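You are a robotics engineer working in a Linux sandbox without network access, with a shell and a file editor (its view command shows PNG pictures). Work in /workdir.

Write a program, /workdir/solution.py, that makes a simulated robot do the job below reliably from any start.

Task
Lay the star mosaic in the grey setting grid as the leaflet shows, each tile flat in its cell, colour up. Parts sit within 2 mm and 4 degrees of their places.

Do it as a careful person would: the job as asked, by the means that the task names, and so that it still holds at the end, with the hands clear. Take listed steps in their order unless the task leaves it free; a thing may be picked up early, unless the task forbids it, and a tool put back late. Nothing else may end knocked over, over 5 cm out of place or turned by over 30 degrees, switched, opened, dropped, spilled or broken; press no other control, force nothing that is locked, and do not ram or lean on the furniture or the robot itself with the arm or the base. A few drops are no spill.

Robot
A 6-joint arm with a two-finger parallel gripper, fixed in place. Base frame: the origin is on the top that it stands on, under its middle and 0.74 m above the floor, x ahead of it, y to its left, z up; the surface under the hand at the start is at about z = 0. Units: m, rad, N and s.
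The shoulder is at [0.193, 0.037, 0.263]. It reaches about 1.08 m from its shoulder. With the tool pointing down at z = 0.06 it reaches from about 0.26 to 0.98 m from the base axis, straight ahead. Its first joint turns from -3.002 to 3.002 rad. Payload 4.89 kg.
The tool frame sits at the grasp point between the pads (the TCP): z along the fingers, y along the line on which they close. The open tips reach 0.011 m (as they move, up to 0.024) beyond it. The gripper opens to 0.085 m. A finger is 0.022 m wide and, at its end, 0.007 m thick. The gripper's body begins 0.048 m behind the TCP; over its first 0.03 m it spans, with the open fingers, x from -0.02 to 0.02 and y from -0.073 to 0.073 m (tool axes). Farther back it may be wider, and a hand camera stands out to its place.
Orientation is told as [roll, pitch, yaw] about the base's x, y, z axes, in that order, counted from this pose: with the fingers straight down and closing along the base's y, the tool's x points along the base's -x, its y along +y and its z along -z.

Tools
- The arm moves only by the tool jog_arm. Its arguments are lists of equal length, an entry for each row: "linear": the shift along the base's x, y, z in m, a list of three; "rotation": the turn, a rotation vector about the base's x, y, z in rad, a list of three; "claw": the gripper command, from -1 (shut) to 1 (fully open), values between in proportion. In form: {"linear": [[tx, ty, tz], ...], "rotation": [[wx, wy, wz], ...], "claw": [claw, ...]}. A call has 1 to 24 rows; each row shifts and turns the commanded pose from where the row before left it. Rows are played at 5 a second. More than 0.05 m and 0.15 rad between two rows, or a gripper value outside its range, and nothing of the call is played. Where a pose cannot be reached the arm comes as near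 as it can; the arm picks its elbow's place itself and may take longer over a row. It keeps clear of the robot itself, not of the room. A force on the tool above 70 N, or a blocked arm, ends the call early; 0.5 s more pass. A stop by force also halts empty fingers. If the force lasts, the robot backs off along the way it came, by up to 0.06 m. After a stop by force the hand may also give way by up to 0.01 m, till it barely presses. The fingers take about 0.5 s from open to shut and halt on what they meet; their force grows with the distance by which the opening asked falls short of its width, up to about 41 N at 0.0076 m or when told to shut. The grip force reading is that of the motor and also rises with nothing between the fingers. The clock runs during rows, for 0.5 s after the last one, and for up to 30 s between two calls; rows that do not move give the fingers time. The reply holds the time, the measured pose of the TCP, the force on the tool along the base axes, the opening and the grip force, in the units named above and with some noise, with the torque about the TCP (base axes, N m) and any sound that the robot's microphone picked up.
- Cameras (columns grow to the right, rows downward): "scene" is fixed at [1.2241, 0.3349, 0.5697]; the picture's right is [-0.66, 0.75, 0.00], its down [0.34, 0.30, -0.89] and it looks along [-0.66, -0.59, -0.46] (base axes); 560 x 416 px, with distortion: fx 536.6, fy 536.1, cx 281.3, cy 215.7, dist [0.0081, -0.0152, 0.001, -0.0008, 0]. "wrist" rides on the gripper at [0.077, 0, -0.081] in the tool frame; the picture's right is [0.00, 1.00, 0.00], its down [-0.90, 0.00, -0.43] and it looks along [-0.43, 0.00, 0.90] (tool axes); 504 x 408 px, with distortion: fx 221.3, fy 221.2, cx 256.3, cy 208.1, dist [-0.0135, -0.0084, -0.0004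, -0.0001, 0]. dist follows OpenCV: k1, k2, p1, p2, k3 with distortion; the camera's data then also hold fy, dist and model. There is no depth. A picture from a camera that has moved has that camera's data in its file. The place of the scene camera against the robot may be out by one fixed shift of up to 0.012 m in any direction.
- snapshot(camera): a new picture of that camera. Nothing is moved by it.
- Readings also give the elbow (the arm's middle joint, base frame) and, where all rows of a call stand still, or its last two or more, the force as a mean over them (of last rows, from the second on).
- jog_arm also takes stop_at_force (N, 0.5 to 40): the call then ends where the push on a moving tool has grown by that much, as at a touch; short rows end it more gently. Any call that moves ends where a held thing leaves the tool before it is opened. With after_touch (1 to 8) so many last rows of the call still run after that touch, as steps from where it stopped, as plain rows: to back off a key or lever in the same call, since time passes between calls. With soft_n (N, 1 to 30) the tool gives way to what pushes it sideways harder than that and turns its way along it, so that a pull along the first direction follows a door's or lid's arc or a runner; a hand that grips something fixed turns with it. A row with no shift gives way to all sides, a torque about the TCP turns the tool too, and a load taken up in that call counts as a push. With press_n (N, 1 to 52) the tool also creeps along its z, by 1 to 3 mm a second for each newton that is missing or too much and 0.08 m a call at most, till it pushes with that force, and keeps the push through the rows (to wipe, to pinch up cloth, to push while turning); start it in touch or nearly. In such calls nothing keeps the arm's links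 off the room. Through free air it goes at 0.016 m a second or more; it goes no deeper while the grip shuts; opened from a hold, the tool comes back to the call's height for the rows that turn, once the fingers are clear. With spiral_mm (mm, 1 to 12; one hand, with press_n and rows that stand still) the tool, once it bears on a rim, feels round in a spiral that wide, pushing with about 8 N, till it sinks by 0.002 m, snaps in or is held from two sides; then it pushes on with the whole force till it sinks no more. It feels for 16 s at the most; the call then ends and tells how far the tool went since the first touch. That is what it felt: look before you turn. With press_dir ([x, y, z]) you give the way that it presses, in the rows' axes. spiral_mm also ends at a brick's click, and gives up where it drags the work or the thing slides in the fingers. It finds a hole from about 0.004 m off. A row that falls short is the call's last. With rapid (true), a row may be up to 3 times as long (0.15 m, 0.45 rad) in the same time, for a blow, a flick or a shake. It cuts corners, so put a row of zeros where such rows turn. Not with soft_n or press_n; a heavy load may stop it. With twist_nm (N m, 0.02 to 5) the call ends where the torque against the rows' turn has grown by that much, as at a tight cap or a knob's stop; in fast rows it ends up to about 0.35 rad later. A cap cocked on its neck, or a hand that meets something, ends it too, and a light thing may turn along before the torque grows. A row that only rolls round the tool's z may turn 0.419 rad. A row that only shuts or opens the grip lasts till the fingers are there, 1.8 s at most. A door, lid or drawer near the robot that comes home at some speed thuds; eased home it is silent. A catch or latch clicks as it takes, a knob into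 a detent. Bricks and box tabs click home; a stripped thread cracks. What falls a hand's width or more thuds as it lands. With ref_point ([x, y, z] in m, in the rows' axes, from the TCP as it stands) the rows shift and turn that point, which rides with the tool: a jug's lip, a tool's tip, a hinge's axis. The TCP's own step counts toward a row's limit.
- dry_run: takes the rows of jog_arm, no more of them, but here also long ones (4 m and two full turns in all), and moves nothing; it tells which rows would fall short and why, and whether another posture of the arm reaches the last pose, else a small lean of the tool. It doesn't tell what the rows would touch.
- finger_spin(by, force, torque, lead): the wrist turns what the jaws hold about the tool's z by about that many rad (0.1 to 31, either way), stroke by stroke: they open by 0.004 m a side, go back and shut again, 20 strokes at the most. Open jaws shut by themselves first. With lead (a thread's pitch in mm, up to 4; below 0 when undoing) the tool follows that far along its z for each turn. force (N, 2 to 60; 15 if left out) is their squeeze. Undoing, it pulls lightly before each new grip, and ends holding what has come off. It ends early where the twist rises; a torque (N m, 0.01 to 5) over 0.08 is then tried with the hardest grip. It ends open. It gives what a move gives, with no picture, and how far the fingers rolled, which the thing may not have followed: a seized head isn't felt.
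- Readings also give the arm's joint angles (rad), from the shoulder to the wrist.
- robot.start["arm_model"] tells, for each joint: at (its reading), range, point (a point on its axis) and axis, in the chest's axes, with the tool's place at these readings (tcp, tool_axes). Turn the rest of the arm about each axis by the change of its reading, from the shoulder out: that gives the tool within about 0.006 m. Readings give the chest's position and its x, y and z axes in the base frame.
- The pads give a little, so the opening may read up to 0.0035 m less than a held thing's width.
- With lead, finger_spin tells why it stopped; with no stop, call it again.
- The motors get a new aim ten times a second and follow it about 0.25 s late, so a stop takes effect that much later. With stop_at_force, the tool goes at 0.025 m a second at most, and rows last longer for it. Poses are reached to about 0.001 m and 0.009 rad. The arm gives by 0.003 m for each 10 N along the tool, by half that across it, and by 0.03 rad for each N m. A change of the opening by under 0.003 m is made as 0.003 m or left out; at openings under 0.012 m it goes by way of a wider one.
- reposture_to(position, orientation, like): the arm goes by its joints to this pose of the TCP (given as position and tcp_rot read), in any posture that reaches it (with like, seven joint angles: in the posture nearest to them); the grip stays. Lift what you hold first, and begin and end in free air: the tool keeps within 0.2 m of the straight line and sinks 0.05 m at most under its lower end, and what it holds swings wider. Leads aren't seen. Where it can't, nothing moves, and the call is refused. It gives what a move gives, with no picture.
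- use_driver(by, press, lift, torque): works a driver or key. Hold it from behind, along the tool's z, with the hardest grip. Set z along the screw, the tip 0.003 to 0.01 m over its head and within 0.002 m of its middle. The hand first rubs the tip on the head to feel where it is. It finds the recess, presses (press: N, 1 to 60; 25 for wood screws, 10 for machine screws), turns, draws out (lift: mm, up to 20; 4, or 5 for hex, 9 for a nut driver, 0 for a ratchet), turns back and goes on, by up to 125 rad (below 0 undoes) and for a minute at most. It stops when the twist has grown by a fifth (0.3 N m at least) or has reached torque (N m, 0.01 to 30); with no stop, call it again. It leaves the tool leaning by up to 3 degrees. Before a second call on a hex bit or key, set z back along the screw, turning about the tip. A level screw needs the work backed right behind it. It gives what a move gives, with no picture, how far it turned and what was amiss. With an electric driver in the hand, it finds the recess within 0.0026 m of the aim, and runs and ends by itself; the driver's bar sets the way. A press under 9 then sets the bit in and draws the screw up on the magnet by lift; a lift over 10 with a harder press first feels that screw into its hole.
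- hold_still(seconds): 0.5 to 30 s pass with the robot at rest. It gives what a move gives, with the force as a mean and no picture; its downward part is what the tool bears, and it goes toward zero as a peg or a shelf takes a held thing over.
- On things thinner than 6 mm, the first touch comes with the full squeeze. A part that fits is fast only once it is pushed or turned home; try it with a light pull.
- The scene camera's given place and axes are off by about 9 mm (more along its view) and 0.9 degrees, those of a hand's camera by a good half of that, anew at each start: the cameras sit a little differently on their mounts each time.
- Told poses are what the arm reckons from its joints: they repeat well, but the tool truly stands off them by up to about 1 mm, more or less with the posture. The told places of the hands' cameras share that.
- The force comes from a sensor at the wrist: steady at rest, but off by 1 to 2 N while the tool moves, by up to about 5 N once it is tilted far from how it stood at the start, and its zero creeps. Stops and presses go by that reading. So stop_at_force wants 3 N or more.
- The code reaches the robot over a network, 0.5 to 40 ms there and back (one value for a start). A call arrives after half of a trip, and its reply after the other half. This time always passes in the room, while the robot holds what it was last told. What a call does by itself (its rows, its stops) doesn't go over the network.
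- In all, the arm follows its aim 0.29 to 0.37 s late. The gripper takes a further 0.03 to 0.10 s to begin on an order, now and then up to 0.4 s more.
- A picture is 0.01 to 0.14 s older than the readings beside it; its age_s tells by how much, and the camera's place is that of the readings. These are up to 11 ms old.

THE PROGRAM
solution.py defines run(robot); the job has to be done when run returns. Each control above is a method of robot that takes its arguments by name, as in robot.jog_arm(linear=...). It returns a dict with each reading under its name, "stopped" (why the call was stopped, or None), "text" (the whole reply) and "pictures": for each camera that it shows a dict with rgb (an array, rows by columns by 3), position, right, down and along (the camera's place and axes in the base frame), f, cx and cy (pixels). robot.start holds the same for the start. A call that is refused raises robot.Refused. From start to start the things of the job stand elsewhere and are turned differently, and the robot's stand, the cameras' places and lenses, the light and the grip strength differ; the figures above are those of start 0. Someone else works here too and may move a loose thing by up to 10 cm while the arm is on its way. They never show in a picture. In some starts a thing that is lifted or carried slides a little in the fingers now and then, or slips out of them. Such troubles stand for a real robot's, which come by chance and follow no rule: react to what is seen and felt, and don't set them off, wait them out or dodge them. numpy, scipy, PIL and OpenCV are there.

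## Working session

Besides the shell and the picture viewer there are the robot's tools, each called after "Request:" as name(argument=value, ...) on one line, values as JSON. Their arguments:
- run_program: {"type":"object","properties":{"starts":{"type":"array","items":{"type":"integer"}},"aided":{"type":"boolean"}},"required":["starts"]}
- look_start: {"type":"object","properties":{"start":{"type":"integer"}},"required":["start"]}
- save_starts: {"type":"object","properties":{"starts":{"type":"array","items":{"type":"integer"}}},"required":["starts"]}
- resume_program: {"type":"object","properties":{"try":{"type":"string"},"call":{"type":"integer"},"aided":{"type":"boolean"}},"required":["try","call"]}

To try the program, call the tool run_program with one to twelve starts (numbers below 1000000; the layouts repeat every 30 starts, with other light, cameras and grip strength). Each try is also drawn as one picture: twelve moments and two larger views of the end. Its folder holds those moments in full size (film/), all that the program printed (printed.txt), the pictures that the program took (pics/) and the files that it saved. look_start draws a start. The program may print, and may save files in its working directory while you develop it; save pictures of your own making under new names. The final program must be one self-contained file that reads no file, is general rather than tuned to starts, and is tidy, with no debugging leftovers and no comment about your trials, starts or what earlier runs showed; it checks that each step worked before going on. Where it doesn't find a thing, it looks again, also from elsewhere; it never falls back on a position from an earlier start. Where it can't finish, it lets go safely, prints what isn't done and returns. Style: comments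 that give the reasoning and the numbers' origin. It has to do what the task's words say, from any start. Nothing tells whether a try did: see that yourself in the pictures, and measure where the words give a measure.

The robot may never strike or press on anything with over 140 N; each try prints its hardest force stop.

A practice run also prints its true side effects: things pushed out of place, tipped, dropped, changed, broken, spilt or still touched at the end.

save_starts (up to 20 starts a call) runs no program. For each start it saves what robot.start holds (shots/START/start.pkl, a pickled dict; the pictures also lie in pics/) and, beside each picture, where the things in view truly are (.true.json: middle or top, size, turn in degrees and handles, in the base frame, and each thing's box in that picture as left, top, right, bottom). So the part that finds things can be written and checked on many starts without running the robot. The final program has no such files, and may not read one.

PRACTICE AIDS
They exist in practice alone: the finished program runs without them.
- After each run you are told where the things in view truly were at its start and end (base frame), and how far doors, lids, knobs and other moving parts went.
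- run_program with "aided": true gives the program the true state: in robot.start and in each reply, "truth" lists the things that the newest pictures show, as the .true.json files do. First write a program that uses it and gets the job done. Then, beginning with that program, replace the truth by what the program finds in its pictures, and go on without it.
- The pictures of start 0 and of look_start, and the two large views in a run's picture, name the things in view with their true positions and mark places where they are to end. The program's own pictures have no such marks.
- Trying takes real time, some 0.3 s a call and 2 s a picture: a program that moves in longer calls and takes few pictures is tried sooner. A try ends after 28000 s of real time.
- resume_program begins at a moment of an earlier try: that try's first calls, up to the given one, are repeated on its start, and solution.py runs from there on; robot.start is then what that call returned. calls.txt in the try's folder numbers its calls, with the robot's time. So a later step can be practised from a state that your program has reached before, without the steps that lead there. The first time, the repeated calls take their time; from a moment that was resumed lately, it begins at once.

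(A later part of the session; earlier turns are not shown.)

```bash
cd /workdir; cat parts/80_job.py
```

```text
# ---------------------------------------------------------------- the job
STAND_OFF = 0.065           # from here the camera has the whole tile ahead of the fingers
HOVER = TILE_THICK + 0.005  # a tile this far over its seat clears its neighbours
PATIENCE = 20               # rounds in a row without a tile laid before giving up


class Job:
    """Picks the tiles and sets them. `tile`, `grasp` and `held` tell what is in the hand."""

    def __init__(self, robot):
        self.arm = Arm(robot)
        self.scene = Scene(self.arm)
        self.tile = self.grasp = self.held = None
        self.seated = None      # the level at which the finger tips meet a laid tile
        self.barred = []        # poses and postures for setting that the robot has declined
        self.last_seen = {}     # for each kind, where a search for it begins
        self.looks = 0          # looks for a missing tile since the last one was laid

    def prepare(self, start):
        arm, scene = self.arm, self.scene
        views = [View(start["pictures"]["scene"], start),
                 View(start["pictures"]["wrist"], start, arm.mount)]
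        arm.move([Pose(arm.pose.R, at_height(arm.pose.p, max(arm.pose.p[2], 0.38)))])
        views.append(scene.find_grid())
        scene.find_leaflet(views)
        for tries_left in (2, 1, 0):
            try:
                views = scene.calibrate()
                self.gauge_fingers()
                break
            except Trouble as trouble:
                dbg("TROUBLE", trouble)  #DEV
                if not tries_left:
                    raise Stuck(trouble)
                arm.rise()
                scene.find_grid()
        scene.survey()
        scene.measure_leaflet(views + scene.surveys)
        dbg("mount", np.round(arm.mount, 4), np.round(scene.grid.p, 4), np.round(turn_of(scene.grid.R), 4))  #DEV
        dbg([[round(float(t.trust), 2) for t in scene.tiles if t.kind is k] for k in KINDS])  #DEV

    def gauge_fingers(self):
        """Views alone leave the camera's height over the finger tips unsure by a millimetre.
        Settle it by both seeing and touching the floor of a square cell."""
        arm, scene = self.arm, self.scene
        for cell, grip in itertools.product(SQUARE.cells, SQUARE.grips):
            floor = Pose((cell @ grip.frame).R, at_height(cell.p, 0))
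            tool = scene.grid @ floor @ tool_at(TOOL_DOWN, np.zeros(3), PROBE_OPENING)
            if arm.travel(tool.shifted(0.045 * UP), OUTWARD, PROBE_OPENING, [tool]):
                break
        else:
            raise Trouble("the floor of the grid cannot be reached")
        if not scene.refit_grid(arm.look(), scene.grid, [], (3, 2, 1.5), 0.003):
            raise Trouble("the grid is not where it was seen")
        level = self.feel_level((scene.grid @ floor).p, 0.005)
        error = level - (scene.grid @ floor).p[2]
        dbg("gauge %.2f level %.1f" % (1000 * error, 1000 * level))  #DEV
        arm.move([tool.shifted(0.045 * UP)], step=0.02)
        # A rib would be 4 mm too high, the wooden base 5 mm too low.
        if abs(error) > 0.002 or not scene.refit_grid(arm.look(), scene.grid, [], (3, 2, 1.5), 0.003):
            raise Trouble("the grid is not where it was seen")
        arm.mount[3:] -= error * CAMERA_ON_TOOL.R[2]
        scene.floor, self.seated = level, level + TILE_THICK

    def feel_level(self, point, depth):
        """The height at which the closed finger tips meet something, down to `depth` under
        this point. The tool is upright and near by."""
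        arm = self.arm
        tool = tool_at(arm.aim.R, point, PROBE_OPENING)
        # The tips reach farther as they close, so they first get 9 mm over the point.
        above = Pose(tool.R, at_height(tool.p, max(arm.aim.p[2], tool.p[2] + 0.009)))
        if np.linalg.norm(above.p - arm.aim.p) > 0.002:
            arm.move([Pose(tool.R, at_height(arm.aim.p, above.p[2])), above], step=0.02)
        if above.p[2] < tool.p[2] + 0.03:
            arm.grip(PROBE_OPENING)
        if not arm.feel(tool.shifted(-depth * UP), PROBE_OPENING, depth + 0.007):
            raise Trouble("nothing is to be felt where a face should be")
        return arm.pose.p[2] - tip_reach(PROBE_OPENING)

    # ------------------------------------------------------------ picking
    def settings(self, kind, held, width, posture):
        """The ways to set a tile that is held so, by the arm's model, the handiest first:
        (number of the cell, the tile's pose in the grid's frame)."""
        arm, ways = self.arm, []
        outline = np.vstack([arm.outline(width), held(kind.solid)])
        for index, same in itertools.product(self.scene.free_cells(kind), kind.alike):
            seat = kind.cells[index] @ same
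            tool = self.scene.grid @ seat @ held.inverse()
            if any(side == posture and np.linalg.norm(tool.p - pose.p) < 0.01
                   and np.linalg.norm(turn_of(tool.R @ pose.R.T)) < 0.2
                   for pose, side in self.barred):
                continue
            joints = [arm.clear_joints(pose, posture, outline)
                      for pose in (tool, tool.shifted(0.04 * UP))]
            if joints[0] is not None and joints[1] is not None:
                ways.append((abs(joints[0][5] - arm.joints[5]), index, seat))
        return [way[1:] for way in sorted(ways, key=lambda way: way[0])]

    def setting_grasps(self, kind, posture):
        return [grasp for grasp in upright_grasps(kind)
                if self.settings(kind, grasp.held, grasp.width, posture)]

    def plans(self, tile):
        """Grasps and postures for this tile, the best first. Each failure changes the choice."""
        arm = self.arm
        if tile.flat and tile.failures % 3 < 2:
            for posture in (arm.posture, -arm.posture):
                grasps = sorted(self.setting_grasps(tile.kind, posture),
                                key=lambda grasp: -np.trace((tile.pose @ grasp.tool).R @ arm.aim.R.T))
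                yield from ((grasp, posture) for grasp in np.roll(grasps, -tile.failures))
        random = np.random.default_rng(tile.failures)
        grasps = sorted(fetching_grasps(tile),
                        key=lambda grasp: grasp.cost + 0.2 * tile.failures * random.random())
        yield from ((grasp, posture) for posture in (OUTWARD, INWARD) for grasp in grasps)

    def stand_over(self, tile):
        """Go to where the best grasp that is free and in reach begins. Returns it, or None."""
        arm = self.arm
        # A neighbour may have been moved; in the end only touch can rule a grasp out.
        solids = self.scene.solids(tile)[:None if tile.failures % 6 < 4 else 2 + len(self.scene.laid)]
        clutter = [fence(solid, 0.001) for solid in solids]
        for grasp, posture in self.plans(tile):
            tool = tile.pose @ grasp.tool
            shallow = tool.shifted(min(0, 0.002 - grasp.give) * tool.R[:, 2])
            fingers = shallow(tip_points(grasp.width, grasp.opening))
            rest = tool(np.vstack(hand_boxes(grasp.opening)[2:] + [HAND_BULK]))
            if clearance(np.vstack([fingers, rest]), clutter) < 0 or rest[:, 2].min() < 0.014:
                continue
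            if arm.travel(tool.shifted(-STAND_OFF * tool.R[:, 2]), posture, grasp.opening, [tool]):
                return grasp
        return None

    def study(self, tile):
        """Look at the tile from close by till its pose is sure. One view will do for a flat
        tile whose height is going to be felt; else it takes two from different sides.
        Returns the last view, or None if the tile is gone."""
        arm, scene, views, count = self.arm, self.scene, [], 0
        grasp = self.stand_over(tile)
        simple = grasp and grasp.upright and not tile.failures
        view = arm.look() if grasp else scene.look_at(tile.pose.p, 0.2)
        for _ in range(4):
            if view is None:
                break
            views.append(view)
            expected = tile.pose.p
            count = scene.measure(tile, views[-3:])
            if count and np.linalg.norm(tile.pose.p - expected) > 0.03:
                views, count = views[-1:], 1
            elif count > 1 or count and simple and tile.flat and not scene.over_grid(tile.pose.p):
                break
            taken = np.array([unit(view.camera.p - tile.pose.p) for view in views])
            face = tile.pose.R[:, 2] if count else UP
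            view = (scene.look_at(tile.pose.p, 0.2, wanted=lambda sight:
                                  (taken @ sight).max() < 0.9 and sight @ face > 0.45)
                    or scene.look_at(tile.pose.p, 0.2,
                                     wanted=lambda sight: (taken @ sight).max() < 0.96))
        return views[-1] if count else None

    def pressing_poses(self, tile, clutter):
        """Free poses of the tool, with the arm's posture, in which the lowest edge of the
        closed tips is on the tile."""
        arm, tips = self.arm, PROBE_TIPS
        outline = arm.outline(PROBE_OPENING)
        for axes, top in itertools.product(self.scene.tool_axes(tile.pose.p), tile.tops()):
            weights = np.exp(-tips @ axes[2] / 0.001)
            tool = Pose(axes, top - axes @ (weights @ tips) / weights.sum())
            if tool(HAND_BULK)[:, 2].min() > 0.014 and clearance(tool(outline), clutter) > 0:
                yield from ((tool, posture) for posture in (arm.posture, -arm.posture) if all(
                    arm.clear_joints(tool.shifted(-back * axes[:, 2]), posture, outline) is not None
                    for back in (0, 0.05)))

    def drag(self, tile):
        """Slide a tile that is hard to get at into the open, with the finger tips on top."""
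        arm, scene, kind = self.arm, self.scene, tile.kind
        tile.failures += 1
        clutter = [fence(solid, 0.001) for solid in scene.solids(tile)]
        tools = list(itertools.islice(self.pressing_poses(tile, clutter), 150))
        for shift, (tool, posture) in itertools.product(scene.ways_out(tile)[:8], tools):
            above, end = tool.shifted(0.008 * UP), tool.shifted(shift)
            if clearance(end(HAND_BULK), clutter) > 0 and arm.travel(
                    above.shifted(-0.05 * tool.R[:, 2]), posture, PROBE_OPENING, [above, tool, end]):
                break
        else:
            raise Trouble(f"a {kind.name} cannot be reached")
        # The face lies no lower than that of a tile on the table.
        depth = np.clip(tool(PROBE_TIPS)[:, 2].min() - 0.012, 0.004, 0.016)
        if not (arm.feel(above) or arm.feel(tool.shifted(-depth * UP), slow=0.024)):
            raise Trouble(f"the {kind.name} is not to be felt")
        level = arm.pose(PROBE_TIPS)[:, 2].min()
        if scene.over_grid(tile.pose.p) and level < scene.floor + RIB_HIGH + 0.002:
            scene.tiles.remove(tile)
            raise Trouble(f"what looked like a {kind.name} is a part of the grid")
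        if scene.over_grid(tool.p, PAD_HALF) and abs(level - scene.floor + WOOD_BELOW) < 0.001:
            raise Trouble("the fingers have met the base of the grid")
        # The arm gives 3 mm to 10 N, so this presses with about 5 N; the pads grip better
        # than the table does. A stop at 7 N is too weak to move the grid.
        start = arm.aim.shifted(-0.0015 * UP)
        arm.move([start])
        dbg("  drag", np.round(1000 * shift), "tilt %.0f" % np.degrees(tool.tilt), "touch %.1f level %.1f" % (1000 * (arm.pose.p[2] - tool.p[2]), 1000 * level), arm.force)  #DEV
        stopped = arm.play(arm.rows([start, start.shifted(shift)], 0.006), stop_at_force=7)
        dbg("  dragged", stopped, np.round(1000 * (arm.pose.p - start.p)), arm.force)  #DEV
        tile.pose = tile.pose.shifted(at_height(arm.pose.p - start.p, 0))
        arm.rise()

    def pick(self, tile, grasp, view):
        """Take the tile that `view` showed, from where this grasp begins, and lift it."""
        arm, scene, kind = self.arm, self.scene, tile.kind
        tile.failures += 1
        if grasp.upright:
            # A picture tells the height only roughly, and with it the place along its ray.
            # No face lies lower than that of a tile on the table.
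            seen = tile.pose.p[2]
            error = self.feel_level(tile.pose.p, np.clip(seen - 0.013, 0.004, 0.016)) - seen
            pose, fit = refine_tile([view], [scene.hidden(view, kind)], kind,
                                    tile.pose.shifted(error * view.rise(tile.pose.p)),
                                    LYING * [1, 1, 1, 1, 1, 0.001], (2.5, 1.5))
            dbg("  felt %.1f top %.1f fit %.2f" % (1000 * error, 1000 * (seen + error), fit))  #DEV
            if fit < 0.5:
                raise Trouble(f"the {kind.name} is not at the height at which it was seen")
            tile.pose = levelled(pose)
            arm.move([(tile.pose @ grasp.tool).shifted((PINCH + 0.004) * UP)], grasp.opening)
        tool = tile.pose @ grasp.tool
        if arm.feel(tool, slow=0.02):
            # The tips go 1.5 mm farther as they close, so the tool makes room for that.
            if (tool.p - arm.pose.p) @ tool.R[:, 2] > grasp.give:
                raise Trouble(f"a finger met something beside the {kind.name}")
            arm.move([arm.aim.shifted(-0.0015 * tool.R[:, 2])])
        # Asking for 9 mm less than the width gives the full squeeze.
        arm.grip(grasp.width - 0.009)
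        dbg("  grip", "up" * grasp.upright, arm.posture, "cost %.2f" % grasp.cost, arm.opening, arm.reading["grip_force"], np.round(1000 * (tool.inverse() @ arm.pose).p, 1), "tilt %.0f" % np.degrees(tool.tilt))  #DEV
        if abs(arm.opening - grasp.width) > (0.002 if grasp.upright else 0.007):
            raise Trouble(f"the fingers did not close on the sides of the {kind.name}")
        # The pads centre the tile between them; along them it stays where it was.
        missed = (arm.pose.inverse() @ tile.pose).p - grasp.tool.inverse().p
        self.tile, self.grasp = tile, grasp
        scene.tiles.remove(tile)
        self.hold(grasp.held.shifted(missed * [1, 0, 1]))
        arm.rise(0.004)
        self.check_grip()

    def hold(self, held):
        """A tile is carried just over the others, so that it lands gently if it slips. It
        still clears them by 5 mm if it sags by 0.1 rad."""
        arm, kind, self.held = self.arm, self.tile.kind, held
        arm.load, arm.level = np.zeros((0, 3)), TRAVEL_Z
        if held:
            highest = max(self.seated, np.vstack(self.scene.solids())[:, 2].max())
            arm.load, arm.level = held(kind.solid), highest + 0.005 + 0.1 * kind.radius

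    def gripping(self):
        return self.arm.opening > self.arm.asked + 0.003 and self.arm.reading["grip_force"] > 8

    def check_grip(self):
        if not self.gripping():
            raise Trouble(f"the {self.tile.kind.name} has slipped out of the fingers")

    def let_go(self, opening=None):
        """Open the fingers; the tile is then a loose one again, about where it was held."""
< truncated lines 261-291 >
...  return index, seat
            self.barred.append((tool, arm.posture))
        return None

    def set_down(self):
        """Let the held tile go into a free cell. Returns the cell's number, or None if the
        tile has to be taken anew for that."""
        arm, scene = self.arm, self.scene
        for _ in range(3):
            setting = self.hover()
            if setting is None:
                return None
            index, seat = setting
            view = arm.look()
            if not self.measure_held(view):
                return None
            before = scene.grid @ seat  #DEV
            if not scene.check_grid(view, [view.tool(arm.load)]):
                continue
            dbg("  cell", index, np.round(1000 * ((scene.grid @ seat).p - before.p), 2))  #DEV
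            tool = scene.grid @ seat @ self.held.inverse()
            tool = self.inject(tool)  #DEV
            arm.move([tool.shifted((HOVER - 0.002) * UP)])
            touched = arm.feel(tool.shifted(-0.001 * UP), slow=HOVER)
            self.check_grip()
            dbg("  stop", touched, np.round(1000 * (arm.pose.p - tool.p), 2), "%.1f" % (1000 * turn_of(arm.pose.R @ tool.R.T)[2]))  #DEV
            # The finger tips have to get down to the neighbours' faces at least.
            if arm.pose.p[2] - tip_reach(arm.opening) < self.seated + 0.0025:
                self.let_go()
                return index
            arm.move([tool.shifted(HOVER * UP)], step=0.02)
        return None

    def inject(self, tool):  #DEV
        return tool  #DEV

    def lies_flat(self, kind, index):
        """Feel whether a tile lies flat in this cell: one that rests on a rib is at least
        2 mm too high in its middle. The tool is upright and near by."""
        middle = at_height(self.scene.cell(kind, index).p, self.seated)
        raised = self.feel_level(middle, 0.004) - self.seated
        dbg("  SEAT %.1f" % (1000 * raised), "RAISED" * int(raised > .001))  #DEV
        self.arm.rise()
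        return -0.002 < raised < 0.001

    def confirm(self, tile, index):
        if not self.lies_flat(tile.kind, index):
            raise Trouble(f"the {tile.kind.name} does not lie flat in its cell")
        self.scene.tiles.remove(tile)
        self.scene.laid.append((tile.kind, index))
        self.looks = 0

    def reach_over(self, kind, pose):
        """Bring the closed fingers upright over a tile that lies flat in this pose."""
        arm = self.arm
        for posture, grip in itertools.product((arm.posture, -arm.posture), kind.grips):
            tool = tool_at((pose @ grip.frame).R @ TOOL_DOWN, pose.p, PROBE_OPENING)
            if arm.travel(tool.shifted(0.04 * UP), posture, PROBE_OPENING, [tool]):
                return
        raise Trouble(f"the {kind.name} cannot be reached")

    def push_home(self, tile, index, view):
        """Slide a tile that lies just beside its cell into it, with the finger tips on its face."""
        arm, scene, kind = self.arm, self.scene, tile.kind
        tile.failures += 1
        if not scene.check_grid(view, [tile.solid]):
            raise Trouble("the grid has been moved")
        lying = levelled(tile.pose)
        seat = max((scene.cell(kind, index) @ same for same in kind.alike),
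                   key=lambda seat: np.trace(seat.R @ lying.R.T))
        self.reach_over(kind, lying)
        level = self.feel_level(lying.p, lying.p[2] - self.seated + 0.004)
        if level < self.seated + 0.001:
            return
        # The tips, 11 mm to each side, meet a leaning face above its middle. It is the
        # tile's back that has to come over the cell.
        error = level - 0.011 * tile.pose.tilt - lying.p[2]
        back = tile.pose(-TILE_THICK * UP) + error * view.rise(lying.p)
        shift = at_height(seat.p - back, 0)
        twist = turn_of(seat.R @ lying.R.T)[2]
        dbg("  push", np.round(1000 * shift, 1), "%.1f deg" % np.degrees(twist), "level %.1f" % (1000 * (level - self.seated)))  #DEV
        # The arm and the pads give by about a millimetre before the tile follows.
        self.rub(Pose(turn_z(twist) @ arm.aim.R, arm.aim.p + shift + 0.001 * unit(shift)), 8)

    def roll_over(self, tile, cell):
        """A bar that lies the wrong way up in its cell leaves no room for a finger. When the
        tips rub outward over it, it tips over the rib and makes a quarter turn."""
        arm = self.arm
        tile.failures += 1
        outward = cell.R[:, 1] * np.sign(cell.R[:, 1] @ (cell.p - self.scene.grid.p))
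        start = cell.shifted(0.006 * (outward + UP))
        self.reach_over(BAR, start)
        level = self.feel_level(start.p, 0.01)
        dbg("  roll over, level %.1f" % (1000 * level))  #DEV
        self.rub(arm.aim.shifted(0.028 * outward), 6)
        dbg("  rolled", np.round(1000 * (arm.pose.p - start.p)), arm.force)  #DEV
        arm.rise()

    def rub(self, target, force):
        """Go slowly to `target` with the finger tips pressed on what is under them."""
        rows = self.arm.rows([self.arm.aim, target], 0.001, 0.02)
        self.arm.play(np.vstack([np.zeros((4, 6)), rows]), press_n=force)

    # ------------------------------------------------------------ parking
    def handy(self, grasps, pose):
        """Whether one of these grasps takes a tile from this pose, even if it lies 3 cm off."""
        arm = self.arm
        return any(all(arm.clear_joints((pose @ grasp.tool).shifted(off), posture,
                                        arm.outline(grasp.opening)) is not None
                       for off in box((-0.02, 0.02), (-0.02, 0.02), (STAND_OFF,)))
                   for grasp, posture in grasps)

    def parking_poses(self, lowering):
        """Poses of the tool that stand the held tile on a free spot of the table, from which
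        it can be taken upright; each with the pose that the hand draws back to."""
        arm, scene, kind = self.arm, self.scene, self.tile.kind
        axes = turn_z(turn_of(arm.aim.R @ lowering.axes.T)[2]) @ lowering.axes
        solid = arm.load @ axes.T
        start = Pose(axes, -at_height(solid.mean(0), solid[:, 2].min()))
        path, lying = lowering.release(start)
        hand = np.vstack([pose(arm.outline(opening)) for pose in (start, path[-1])
                          for opening in (self.grasp.width, lowering.opening)])
        # A leaning hand needs room as well wherever it comes as low as a board.
        low = hand[(hand[:, 2] < BOARD_THICK + 0.003) & lowering.rolled]
        grasps = [(grasp, posture) for posture in (OUTWARD, INWARD)
                  for grasp in self.setting_grasps(kind, posture) if lying.R[2, 2] > 0.9]
        clutter = [fence(solid, 0.001) for solid in scene.solids()]
        for point, yaw in scene.free_places(np.vstack([lying(kind.rim), lying(kind.solid), low]),
                                            arm.pose.p):
            place = flat_pose(point, yaw)
            if clearance(place(hand), clutter) > 0 and (not grasps or self.handy(grasps, place @ lying)):
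                yield place @ start, place @ path[-1].shifted(-0.04 * axes[:, 2])

    def park(self):
        """Lay the held tile down on a free spot, face up or a quarter turn nearer to that."""
        arm, tile = self.arm, self.tile
        lowering = Lowering(tile.kind, self.held, self.grasp.width)
        shunned = [tile.pose.p]
        for tool, away in self.parking_poses(lowering):
            point, above = (tool @ self.held).p, tool.shifted(arm.level * UP)
            if (any(np.linalg.norm(point - other) < 0.06 for other in shunned)
                    or not arm.travel(above, arm.posture, None, [tool, away])):
                continue
            self.check_grip()
            touched = arm.feel(tool.shifted(-0.008 * UP), slow=0.025)
            self.check_grip()
            dbg("  park", np.round(point, 3), touched, "%.1f" % (1000 * (arm.pose.p[2] - tool.p[2])), "tilt %.0f" % np.degrees(tool.tilt), "face %.0f" % np.degrees(angle_of((tool @ self.held).R[2, 2])), "R" * lowering.rolled)  #DEV
            # The spot may be on a board; higher than that, something lies in the way.
            if touched and arm.pose.p[2] < tool.p[2] + BOARD_THICK + 0.006 * len(shunned):
                path, lying = lowering.release(arm.aim)
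                self.let_go(min(lowering.opening, self.grasp.width + 0.005))
                tile.pose = lying
                if lowering.rolled:
                    arm.play(arm.rows([arm.aim] + path, 0.002), stop_at_force=8)
                else:
                    arm.grip(lowering.opening)
                return arm.rise()
            shunned.append(point)
            arm.move([above])
        self.scene.survey()
        raise Trouble(f"there is no place to put the {tile.kind.name} down")

    # ------------------------------------------------------------ the whole
    def choose(self, kind):
        """The next tile of this kind: first one that lies on the grid, else the surest. If none
        is known, go round the lookouts, twice at the most, from where the last one was."""
        scene = self.scene
        lookouts = scene.lookouts(self.last_seen.get(kind, scene.grid.p), UNDER_SLAB)
        while not (tiles := [tile for tile in scene.tiles if tile.kind is kind]):
            rounds, number = divmod(self.looks, len(lookouts))
            if rounds == 2:
                raise Stuck(f"no further {kind.name} is to be found")
            self.looks += 1
            if view := scene.look_at(lookouts[number], 0.4 - 0.1 * rounds):
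                scene.note_tiles(view, [kind], lookouts[number], 0.35)
                scene.note_bodies(view, kind, lookouts[number], 0.35)
        return max(tiles, key=lambda tile: tile.trust * (1 + 2 * scene.over_grid(tile.pose.p))
                   - 0.15 * tile.failures)

    def find(self, kind):
        """The next tile of this kind, measured, and the view of it."""
        while True:
            tile = self.choose(kind)
            dbg("%s at %s t=%.0f" % (kind.name, np.round(tile.pose.p, 3), self.arm.reading["t"]), "f%d" % tile.failures, "%.2f" % tile.trust)  #DEV
            if self.looks == 0:
                self.last_seen[kind] = tile.pose.p
            if view := self.study(tile):
                return tile, view
            dbg("  GONE")  #DEV
            self.scene.tiles.remove(tile)

    def lay_one(self, kind):
        tile, view = self.find(kind)
        if tile.failures:
            self.scene.note_tiles(view, KINDS, tile.pose.p, 0.12)
        index = self.scene.cell_near(tile)
        if index is not None and tile.failures % 4 < 3:
            self.push_home(tile, index, view)
        elif tile.failures % 6 == 2 or not (grasp := self.stand_over(tile)):
            cell = self.scene.cell_holding(tile)
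            return self.roll_over(tile, cell) if cell else self.drag(tile)
        else:
            self.pick(tile, grasp, view)
            index = self.set_down() if self.grasp.upright else None
        if index is None:
            self.park()
        else:
            self.confirm(tile, index)

    def recover(self):
        """Make the hand free and clear again. A tile that it has lost is sought under it."""
        arm, scene = self.arm, self.scene
        arm.grip(arm.asked if self.held else arm.opening + 0.006)
        if self.held and not self.gripping():
            place = (arm.pose @ self.held).p
            self.let_go()
            scene.fallen.add(self.tile.kind)
            rest = FLOOR_Z + RIB_HIGH if scene.over_grid(place) else BOARD_THICK / 2
            self.tile.pose.p = at_height(place, rest + TILE_THICK)
        arm.rise()
        if self.held:
            self.park()

    def inspect(self):
        """Look at the mosaic. A tile that is not seen in its cell counts as loose again. The
        dark joints blur the outlines, so one that only seems a little off is first felt."""
        scene = self.scene
        view = scene.look_at(scene.grid.p, 0.23)
        if not (view and scene.check_grid(view)):
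            raise Trouble("the mosaic is not to be seen where it was")
        for kind, index in list(scene.laid):
            cell = scene.cell(kind, index)
            pose, fit = refine_tile([view], [grown(view.hand, 2)], kind, cell,
                                    LYING * [1, 1, 0.3, 0.5, 0.5, 0.01], (2.5, 1.5))
            off = cell.inverse() @ pose
            dbg("  inspect %s %d %.2f %.1f %.1f" % (kind.name[0], index, fit, 1000 * np.linalg.norm(off.p), np.degrees(turn_of(off.R)[2])))  #DEV
            # The task allows 2 mm and 4 degrees.
            if fit < 0.3 or np.linalg.norm(off.p) > 0.002 or abs(turn_of(off.R)[2]) > np.radians(4):
                scene.laid.remove((kind, index))
                tile = Tile(kind, cell, 1.0)
                scene.enter(tile)
                if fit >= 0.3:
                    self.reach_over(kind, cell)
                    self.confirm(tile, index)

    def missing(self):
        return [kind for kind in KINDS if self.scene.free_cells(kind)]

    def lay_all(self):
        """Lay the kinds in the leaflet's order, each one fully before the next."""
        most, idle, troubled = 0, 0, False
        while idle < PATIENCE:
            try:
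                if troubled:
                    self.recover()
                    troubled = False
                if self.missing():
                    self.lay_one(self.missing()[0])
                else:
                    self.inspect()
                    if not self.missing():
                        return
            except Trouble as trouble:
                dbg("TROUBLE", trouble)  #DEV
                troubled = True
            except (TypeError, ValueError, IndexError, AttributeError, NameError, cv2.error):  #DEV
                import traceback; dbg("TROUBLE BUG", traceback.format_exc()[-700:]); troubled = True  #DEV
            idle = 0 if len(self.scene.laid) > most else idle + 1
            most = max(most, len(self.scene.laid))
        raise Stuck("trying again does not help")

    def give_up(self):
        """Leave the hand empty and clear: if there is no free spot, a held tile is lowered
        where it is till it rests on something."""
        arm = self.arm
        with contextlib.suppress(Trouble, Stuck, arm.robot.Refused):
            if self.seated:
                self.recover()
        with contextlib.suppress(Trouble, arm.robot.Refused):
            if self.held:
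                drop = arm.aim(arm.load)[:, 2].min()
                arm.feel(arm.aim.shifted(-drop * UP), slow=0.06)
                self.let_go()
            arm.rise()


def run(robot):
    job = Job(robot)
    try:
        job.prepare(robot.start)
        job.lay_all()
        print("The mosaic is laid.")
    except (Stuck, Trouble, robot.Refused) as reason:
        job.give_up()
        print(f"Stopped, as {reason}. Not laid:", ", ".join(
            f"{len(job.scene.free_cells(kind))} x {kind.name}" for kind in job.missing()) or "none")
```

```bash
cd /workdir; sed -n 258,294p parts/80_job.py; grep -n -v '^   body\|^   note' runs/025_start154/dbg.txt | head -70; cat res154.py; ls runs/025_start154 runs/025_start154/film
```

```text
    def let_go(self, opening=None):
        """Open the fingers; the tile is then a loose one again, about where it was held."""
        self.tile.pose, self.tile.failures = levelled(self.arm.pose @ self.held), 0
        self.scene.enter(self.tile)
        self.hold(None)
        self.arm.grip(opening or self.arm.opening + 0.006)

    # ------------------------------------------------------------ setting
    def measure_held(self, view):
        """Measure the tile in the hand. Returns whether it is still held well for setting."""
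        kind, hidden = self.tile.kind, grown(view.hand, 2)
        # Touch gave its height in the fingers and the pads give its turn. If it has slid
        # since, then along the pads and round the line on which they close.
        in_tool = np.kron(np.eye(2), self.held.R)
        (firm, firm_fit), (loose, loose_fit) = (
            refine_tile([view], [hidden], kind, view.tool @ self.held, np.diag(spread) @ in_tool, reaches)
            for spread, reaches in (((0.005, 0.005, 0.008, 0.0015, 0.0015, 0.0002), (5, 2.5, 1.5)),
                                    ((0.005, 0.1, 0.008, 0.003, 0.0015, 0.003), (8, 5, 2.5, 1.5))))
        d, e = (view.tool @ self.held).inverse() @ firm, firm.inverse() @ loose  #DEV
        dbg("  held %.2f" % firm_fit, np.round(d.p * 1000, 2), "%.1f" % (1000 * turn_of(d.R)[2]), "loose %.2f" % loose_fit, np.round(self.held.R @ e.p * 1000, 1), np.round(np.degrees(self.held.R @ turn_of(e.R)), 1))  #DEV
        pose, fit = (loose, loose_fit) if loose_fit > firm_fit + 0.12 else (firm, firm_fit)
        self.hold(view.tool.inverse() @ pose)
        return fit > 0.5 and self.held.tilt < np.radians(8)

    def hover(self):
        """Bring the held tile over a free cell. Returns the cell's number and the tile's pose
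        in it, or None if the tile, as it is held, cannot be brought to any."""
        arm = self.arm
        for index, seat in self.settings(self.tile.kind, self.held, self.grasp.width, arm.posture):
            tool = self.scene.grid @ seat @ self.held.inverse()
            if arm.travel(tool.shifted(HOVER * UP), arm.posture, None, [tool]):
                self.check_grip()
                return index, seat
            self.barred.append((tool, arm.posture))
        return None

1:board 0.90 [ 0.157 -0.333]
2:board 0.86 [ 0.74  -0.332]
3:green bar at [ 0.457 -0.356  0.035] t=1365 f0 1.00
4:   follow 0.00 0 tilt 88
5:   score 0.45
7:   follow 0.87 1 tilt 88
8:   score 0.60
10:  roll over, level 41.7
11:  rolled [  3. -27.  -2.] [-3.4  2.6  9.1]
12:green bar at [ 0.477 -0.353  0.035] t=1406 f1 1.00
13:   follow 0.00 0 tilt 88
15:   follow 0.75 1 tilt 80
16:   try 0.78 0.57 2 tilt 23 low 2.0
18:  push [  3.4 -12.7   0. ] 0.2 deg level 1.8
19:  SEAT 1.8 RAISED
20:TROUBLE the green bar does not lie flat in its cell
21:green bar at [ 0.476 -0.349  0.031] t=1447 f2 1.00
22:   follow 0.00 0 tilt 87
24:   follow 0.79 1 tilt 80
25:   score 0.71
27:  roll over, level 41.6
28:  rolled [  3. -28.  -2.] [-3.1  3.   8. ]
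29:green bar at [ 0.476 -0.353  0.036] t=1486 f3 1.00
30:   follow 0.00 0 tilt 88
32:   follow 0.63 1 tilt 86
33:   score 0.76
35:   follow 0.81 2 tilt 89
36:  roll over, level 41.9
37:  rolled [  4. -28.  -2.] [-1.4  1.1  5.6]
38:green bar at [ 0.477 -0.35   0.033] t=1527 f4 1.00
39:   follow 0.00 0 tilt 87
40:   score 0.47
42:   follow 0.82 1 tilt 81
43:   try 0.81 0.52 2 tilt 22 low -2.8
45:  roll over, level 41.7
46:  rolled [  3. -28.  -2.] [-2.8  3.4  8.6]
47:green bar at [ 0.477 -0.351  0.034] t=1566 f5 1.00
48:   follow 0.00 0 tilt 88
50:   follow 0.39 1 tilt 88
51:   score 0.47
53:  roll over, level 41.9
54:  rolled [  3. -28.  -2.] [-1.8  1.3  8.1]
55:green bar at [ 0.469 -0.353  0.039] t=1604 f6 1.00
56:   follow 0.00 0 tilt 88
57:   score 0.47
60:   follow 0.60 1 tilt 88
61:   score 0.73
63:  roll over, level 41.7
64:  rolled [  4. -28.   2.] [ 0.4 -0.4 -0.2]
65:green bar at [ 0.459 -0.351  0.031] t=1644 f7 1.00
66:   follow 0.00 0 tilt 90
67:   follow 0.00 0 tilt 90
68:   follow 0.00 1 tilt 90
74:   follow 0.00 1 tilt 90
80:TROUBLE a green bar cannot be reached
81:green bar at [ 0.365 -0.272  0.036] t=1686 f8 1.00
82:   follow 0.00 1 tilt 0
83:   follow 0.00 2 tilt 0
84:   follow 0.33 3 tilt 0
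85:   follow 0.52 3 tilt 0
86:  GONE
95:green bar at [ 0.066 -0.727  0.019] t=1725 f0 0.11
96:   score 0.28
110:  GONE
115:green bar at [ 0.479 -0.348  0.016] t=1772 f0 0.20
120:   follow 0.00 0 tilt 0
124:   follow 0.00 0 tilt 0
126:TROUBLE a green bar cannot be reached
127:green bar at [ 0.556 -0.267  0.015] t=1809 f1 1.00
128:   follow 0.00 0 tilt 90


import pickle, base64
_D = pickle.loads(base64.b64decode(b'gASVZwgAAAAAAAB9lCiMBW1vZGVslH2UKIwCYXSUXZQoR7/zEIw/PgNxR7/FT987ZFodRwAAAAAAAAAAR0ACCz5XU6PsR0AAteIEbHZLRz/5If8uSOinR7/zDa4+bExZZYwFcmFuZ2WUXZQoXZQoR8AHvIn0Cih4R0AHvIn0Cih4ZV2UKEe/+odp7CzkZUc//0a86FM7EGVdlChHAAAAAAAAAABHAAAAAAAAAABlXZQoRz+h37k4m1IAR0AG5hKDkELZZV2UKEe/8m5Dqnm7rkdAEw8an752yWVdlChHwAe8ifQKKHhHQAe8ifQKKHhlXZQoR8AIb0SRKYiQR0AIb0SRKYiQZWWMBXBvaW50lF2UKF2UKEc/rrhR64UeuEcAAAAAAAAAAEcAAAAAAAAAAGVdlChHP8gW8AaNuLtHP6opx3mmtQtHAAAAAAAAAABlXZQoRz/IFvAGjbi7Rz+qKcd5prULRwAAAAAAAAAAZV2UKEc/pK9PDYRNAUc/sWhysCDEnEc/2tQsPJ7swGVdlChHP8VP3ztkWh1Hv8/IS13MY/FHP8zMzMzMzM1lXZQoRz/SNT987ZFoR7/JxDLKV6eHRz/MzMzMzMzNZV2UKEc/1JN0vGp++ke/0tQsPJ7swEc/wAAAAAAAAGVljARheGlzlF2UKF2UKEcAAAAAAAAAAEcAAAAAAAAAAEc/8AAAAAAAAGVdlChHP+25jH4oJAtHP9exW1c+qzZHAAAAAAAAAABlXZQoRwAAAAAAAAAARwAAAAAAAAAARwAAAAAAAAAAZV2UKEc/7bmMfigkC0c/17FbVz6rNkcAAAAAAAAAAGVdlChHv+25jH4oJAtHv9exW1c+qzZHAAAAAAAAAABlXZQoR7/XsVtXPqs2Rz/tuYx+KCQLRz8qNuLrHEMtZV2UKEcAAAAAAAAAAEc/Kjbi6xxDLUe/8AAAAAAAAGVljAZzbGlkZXOUXZQoiYmJiYmJiWWMA3RjcJRdlChHP9STdLxqfvpHv9LSiM5wOvtHv5GCqZML4N9ljAl0b29sX2F4ZXOUXZQoXZQoR7/wAAAAAAAARz9DqSowVTJhRwAAAAAAAAAAZV2UKEc/Q6kqMFUyYUc/8AAAAAAAAEc/Kjbi6xxDLWVdlChHAAAAAAAAAABHPyo24uscQy1Hv/AAAAAAAABlZXWMBW1vdW50lIwWbnVtcHkuX2NvcmUubXVsdGlhcnJheZSMDF9yZWNvbnN0cnVjdJSTlIwFbnVtcHmUjAduZGFycmF5lJOUSwCFlEMBYpSHlFKUKEsBSwaFlGgtjAVkdHlwZZSTlIwCZjiUiYiHlFKUKEsDjAE8lE5OTkr/////Sv////9LAHSUYolDMHTdRrDvj2Y/8fDFD0HYYb++iAMWS2p2v/WnmlYYzlk/pzvNQ9zBTD/griPMzb52v5R0lGKMBWdhaW5zlGgsaC9LAIWUaDGHlFKUKEsBSwOFlGg5iUMYAAAAwFnj7j8AAADgUAbvPwAAAAAdKfE/lHSUYowEZ3JpZJRoLGgvSwCFlGgxh5RSlChLAUsDSwOGlGg5iUNID9TJhxK87z8fFsFp1nHAv0jJxu4NUmk/o1Nu8xpywD8kUcI4E7zvP6jxi5fXXGW/AueoFLRdZr8AiF3TUnBoP1gnA9ru/+8/lHSUYmgsaC9LAIWUaDGHlFKUKEsBSwOFlGg5iUMYVK/BcSAf3T+9EDHBMGDQv3FFMhedEJk/lHSUYoaUjAdsZWFmbGV0lGgsaC9LAIWUaDGHlFKUKEsBSwNLA4aUaDmJQ0gvZyMs2v/vv0p1ErL+mWi/zbuPPDlOdT9HdRKy/pl4PzNnIyza/9+/s+rfJVq26z8AAAAAAAAAAKlMWOh6tus/AQAAAAAA4D+UdJRiaCxoL0sAhZRoMYeUUpQoSwFLA4WUaDmJQxiGgUSsqrjcP1xfAalPe9+/AAAAAAAAAACUdJRihpSMBWZsb29ylGg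qjAZzY2FsYXKUk5RoOUMIChrg+KGcmD+UhpRSlIwGc2VhdGVklGhjaDlDCAPi6OV3f6Q/lIaUUpSMBmJvYXJkc5RdlChoLGgvSwCFlGgxh5RSlChLAUsESwOGlGg5iUNgqGmzGTva0j+QVAdcrtjGvzzfT42XboI/CKSaQe8UlT/tPCcvWz/HvzzfT42XboI/CDnbDkWkmD+GE4ehFhTfvzzfT42XboI/+HKHdjAT0z9YH/c3wODevzzfT42XboI/lHSUYmgsaC9LAIWUaDGHlFKUKEsBSwRLA4aUaDmJQ2DWnN8NwyrsPwQLW48SLMe/Ot9PjZdugj+BFLVGUGbjP081IVr9wMa/Ot9PjZdugj8IXNmcnEjjP3SaAmfg1N6/Ot9PjZdugj9d5ANkDw3sP06FnwFrCt+/Ot9PjZdugj+UdJRiZYwEbGFpZJRdlChLAEsAhpRLAEsBhpRLAEsChpRLAEsDhpRLAUsAhpRLAUsChpRLAUsDhpRLAUsBhpRLAksBhpRLAksChpRLAksAhpRLAksDhpRLA0sAhpRLA0sChpRLA0sBhpRLA0sDhpRLBEsChpRLBEsAhpRLBEsBhpRljAV0aWxlc5RdlChLBGgsaC9LAIWUaDGHlFKUKEsBSwNLA4aUaDmJQ0hYHgv/dsPvvwAAAAAAALI8MhEO+24Qvz8yEQ77bhC/vwAAAAAAQKC8WB4L/3bD778AAAAAAACwvAEAAAAAAPC/AAAAAADApzyUdJRiaCxoL0sAhZRoMYeUUpQoSwFLA4WUaDmJQxhxI8MTPjrdP6SUFUajwNa/vuytCaKwoT+UdJRiRz/wAAAAAAAAdJRhjAVjaGVzdJRdlChHvxo24uscQy1Hvxo24uscQy1HP9DU/fO2RaJldS4='))
_init = Job.__init__
def _restore(self, robot):
    robot.start = {**robot.start, "arm_model": _D["model"], "chest position": _D["chest"]}
    _init(self, robot)
def _prepare(self, start):
    s, a = self.scene, self.arm
    a.mount, a.gains, s.grid, s.floor, self.seated, s.boards = _D["mount"], _D["gains"], Pose(*_D["grid"]), _D["floor"], _D["seated"], _D["boards"]
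    s.set_leaflet(Pose(*_D["leaflet"]), 0.008)
    s.laid = [(KINDS[k], i) for k, i in _D["laid"]]
    s.tiles = [Tile(KINDS[k], Pose(R, p), t) for k, R, p, t in _D["tiles"]]
    a.asked = a.opening
    a.rise(); s.survey()
Job.__init__, Job.prepare = _restore, _prepare
runs/025_start154:
calls.txt
dbg.txt
film
film.png
log.pkl
pics
printed.txt
solution.py

runs/025_start154/film:
00_0s.png
01_48s.png
02_129s.png
03_209s.png
04_327s.png
05_634s.png
06_782s.png
07_1075s.png
08_1331s.png
09_1640s.png
10_2247s.png
11_2460s.png
```

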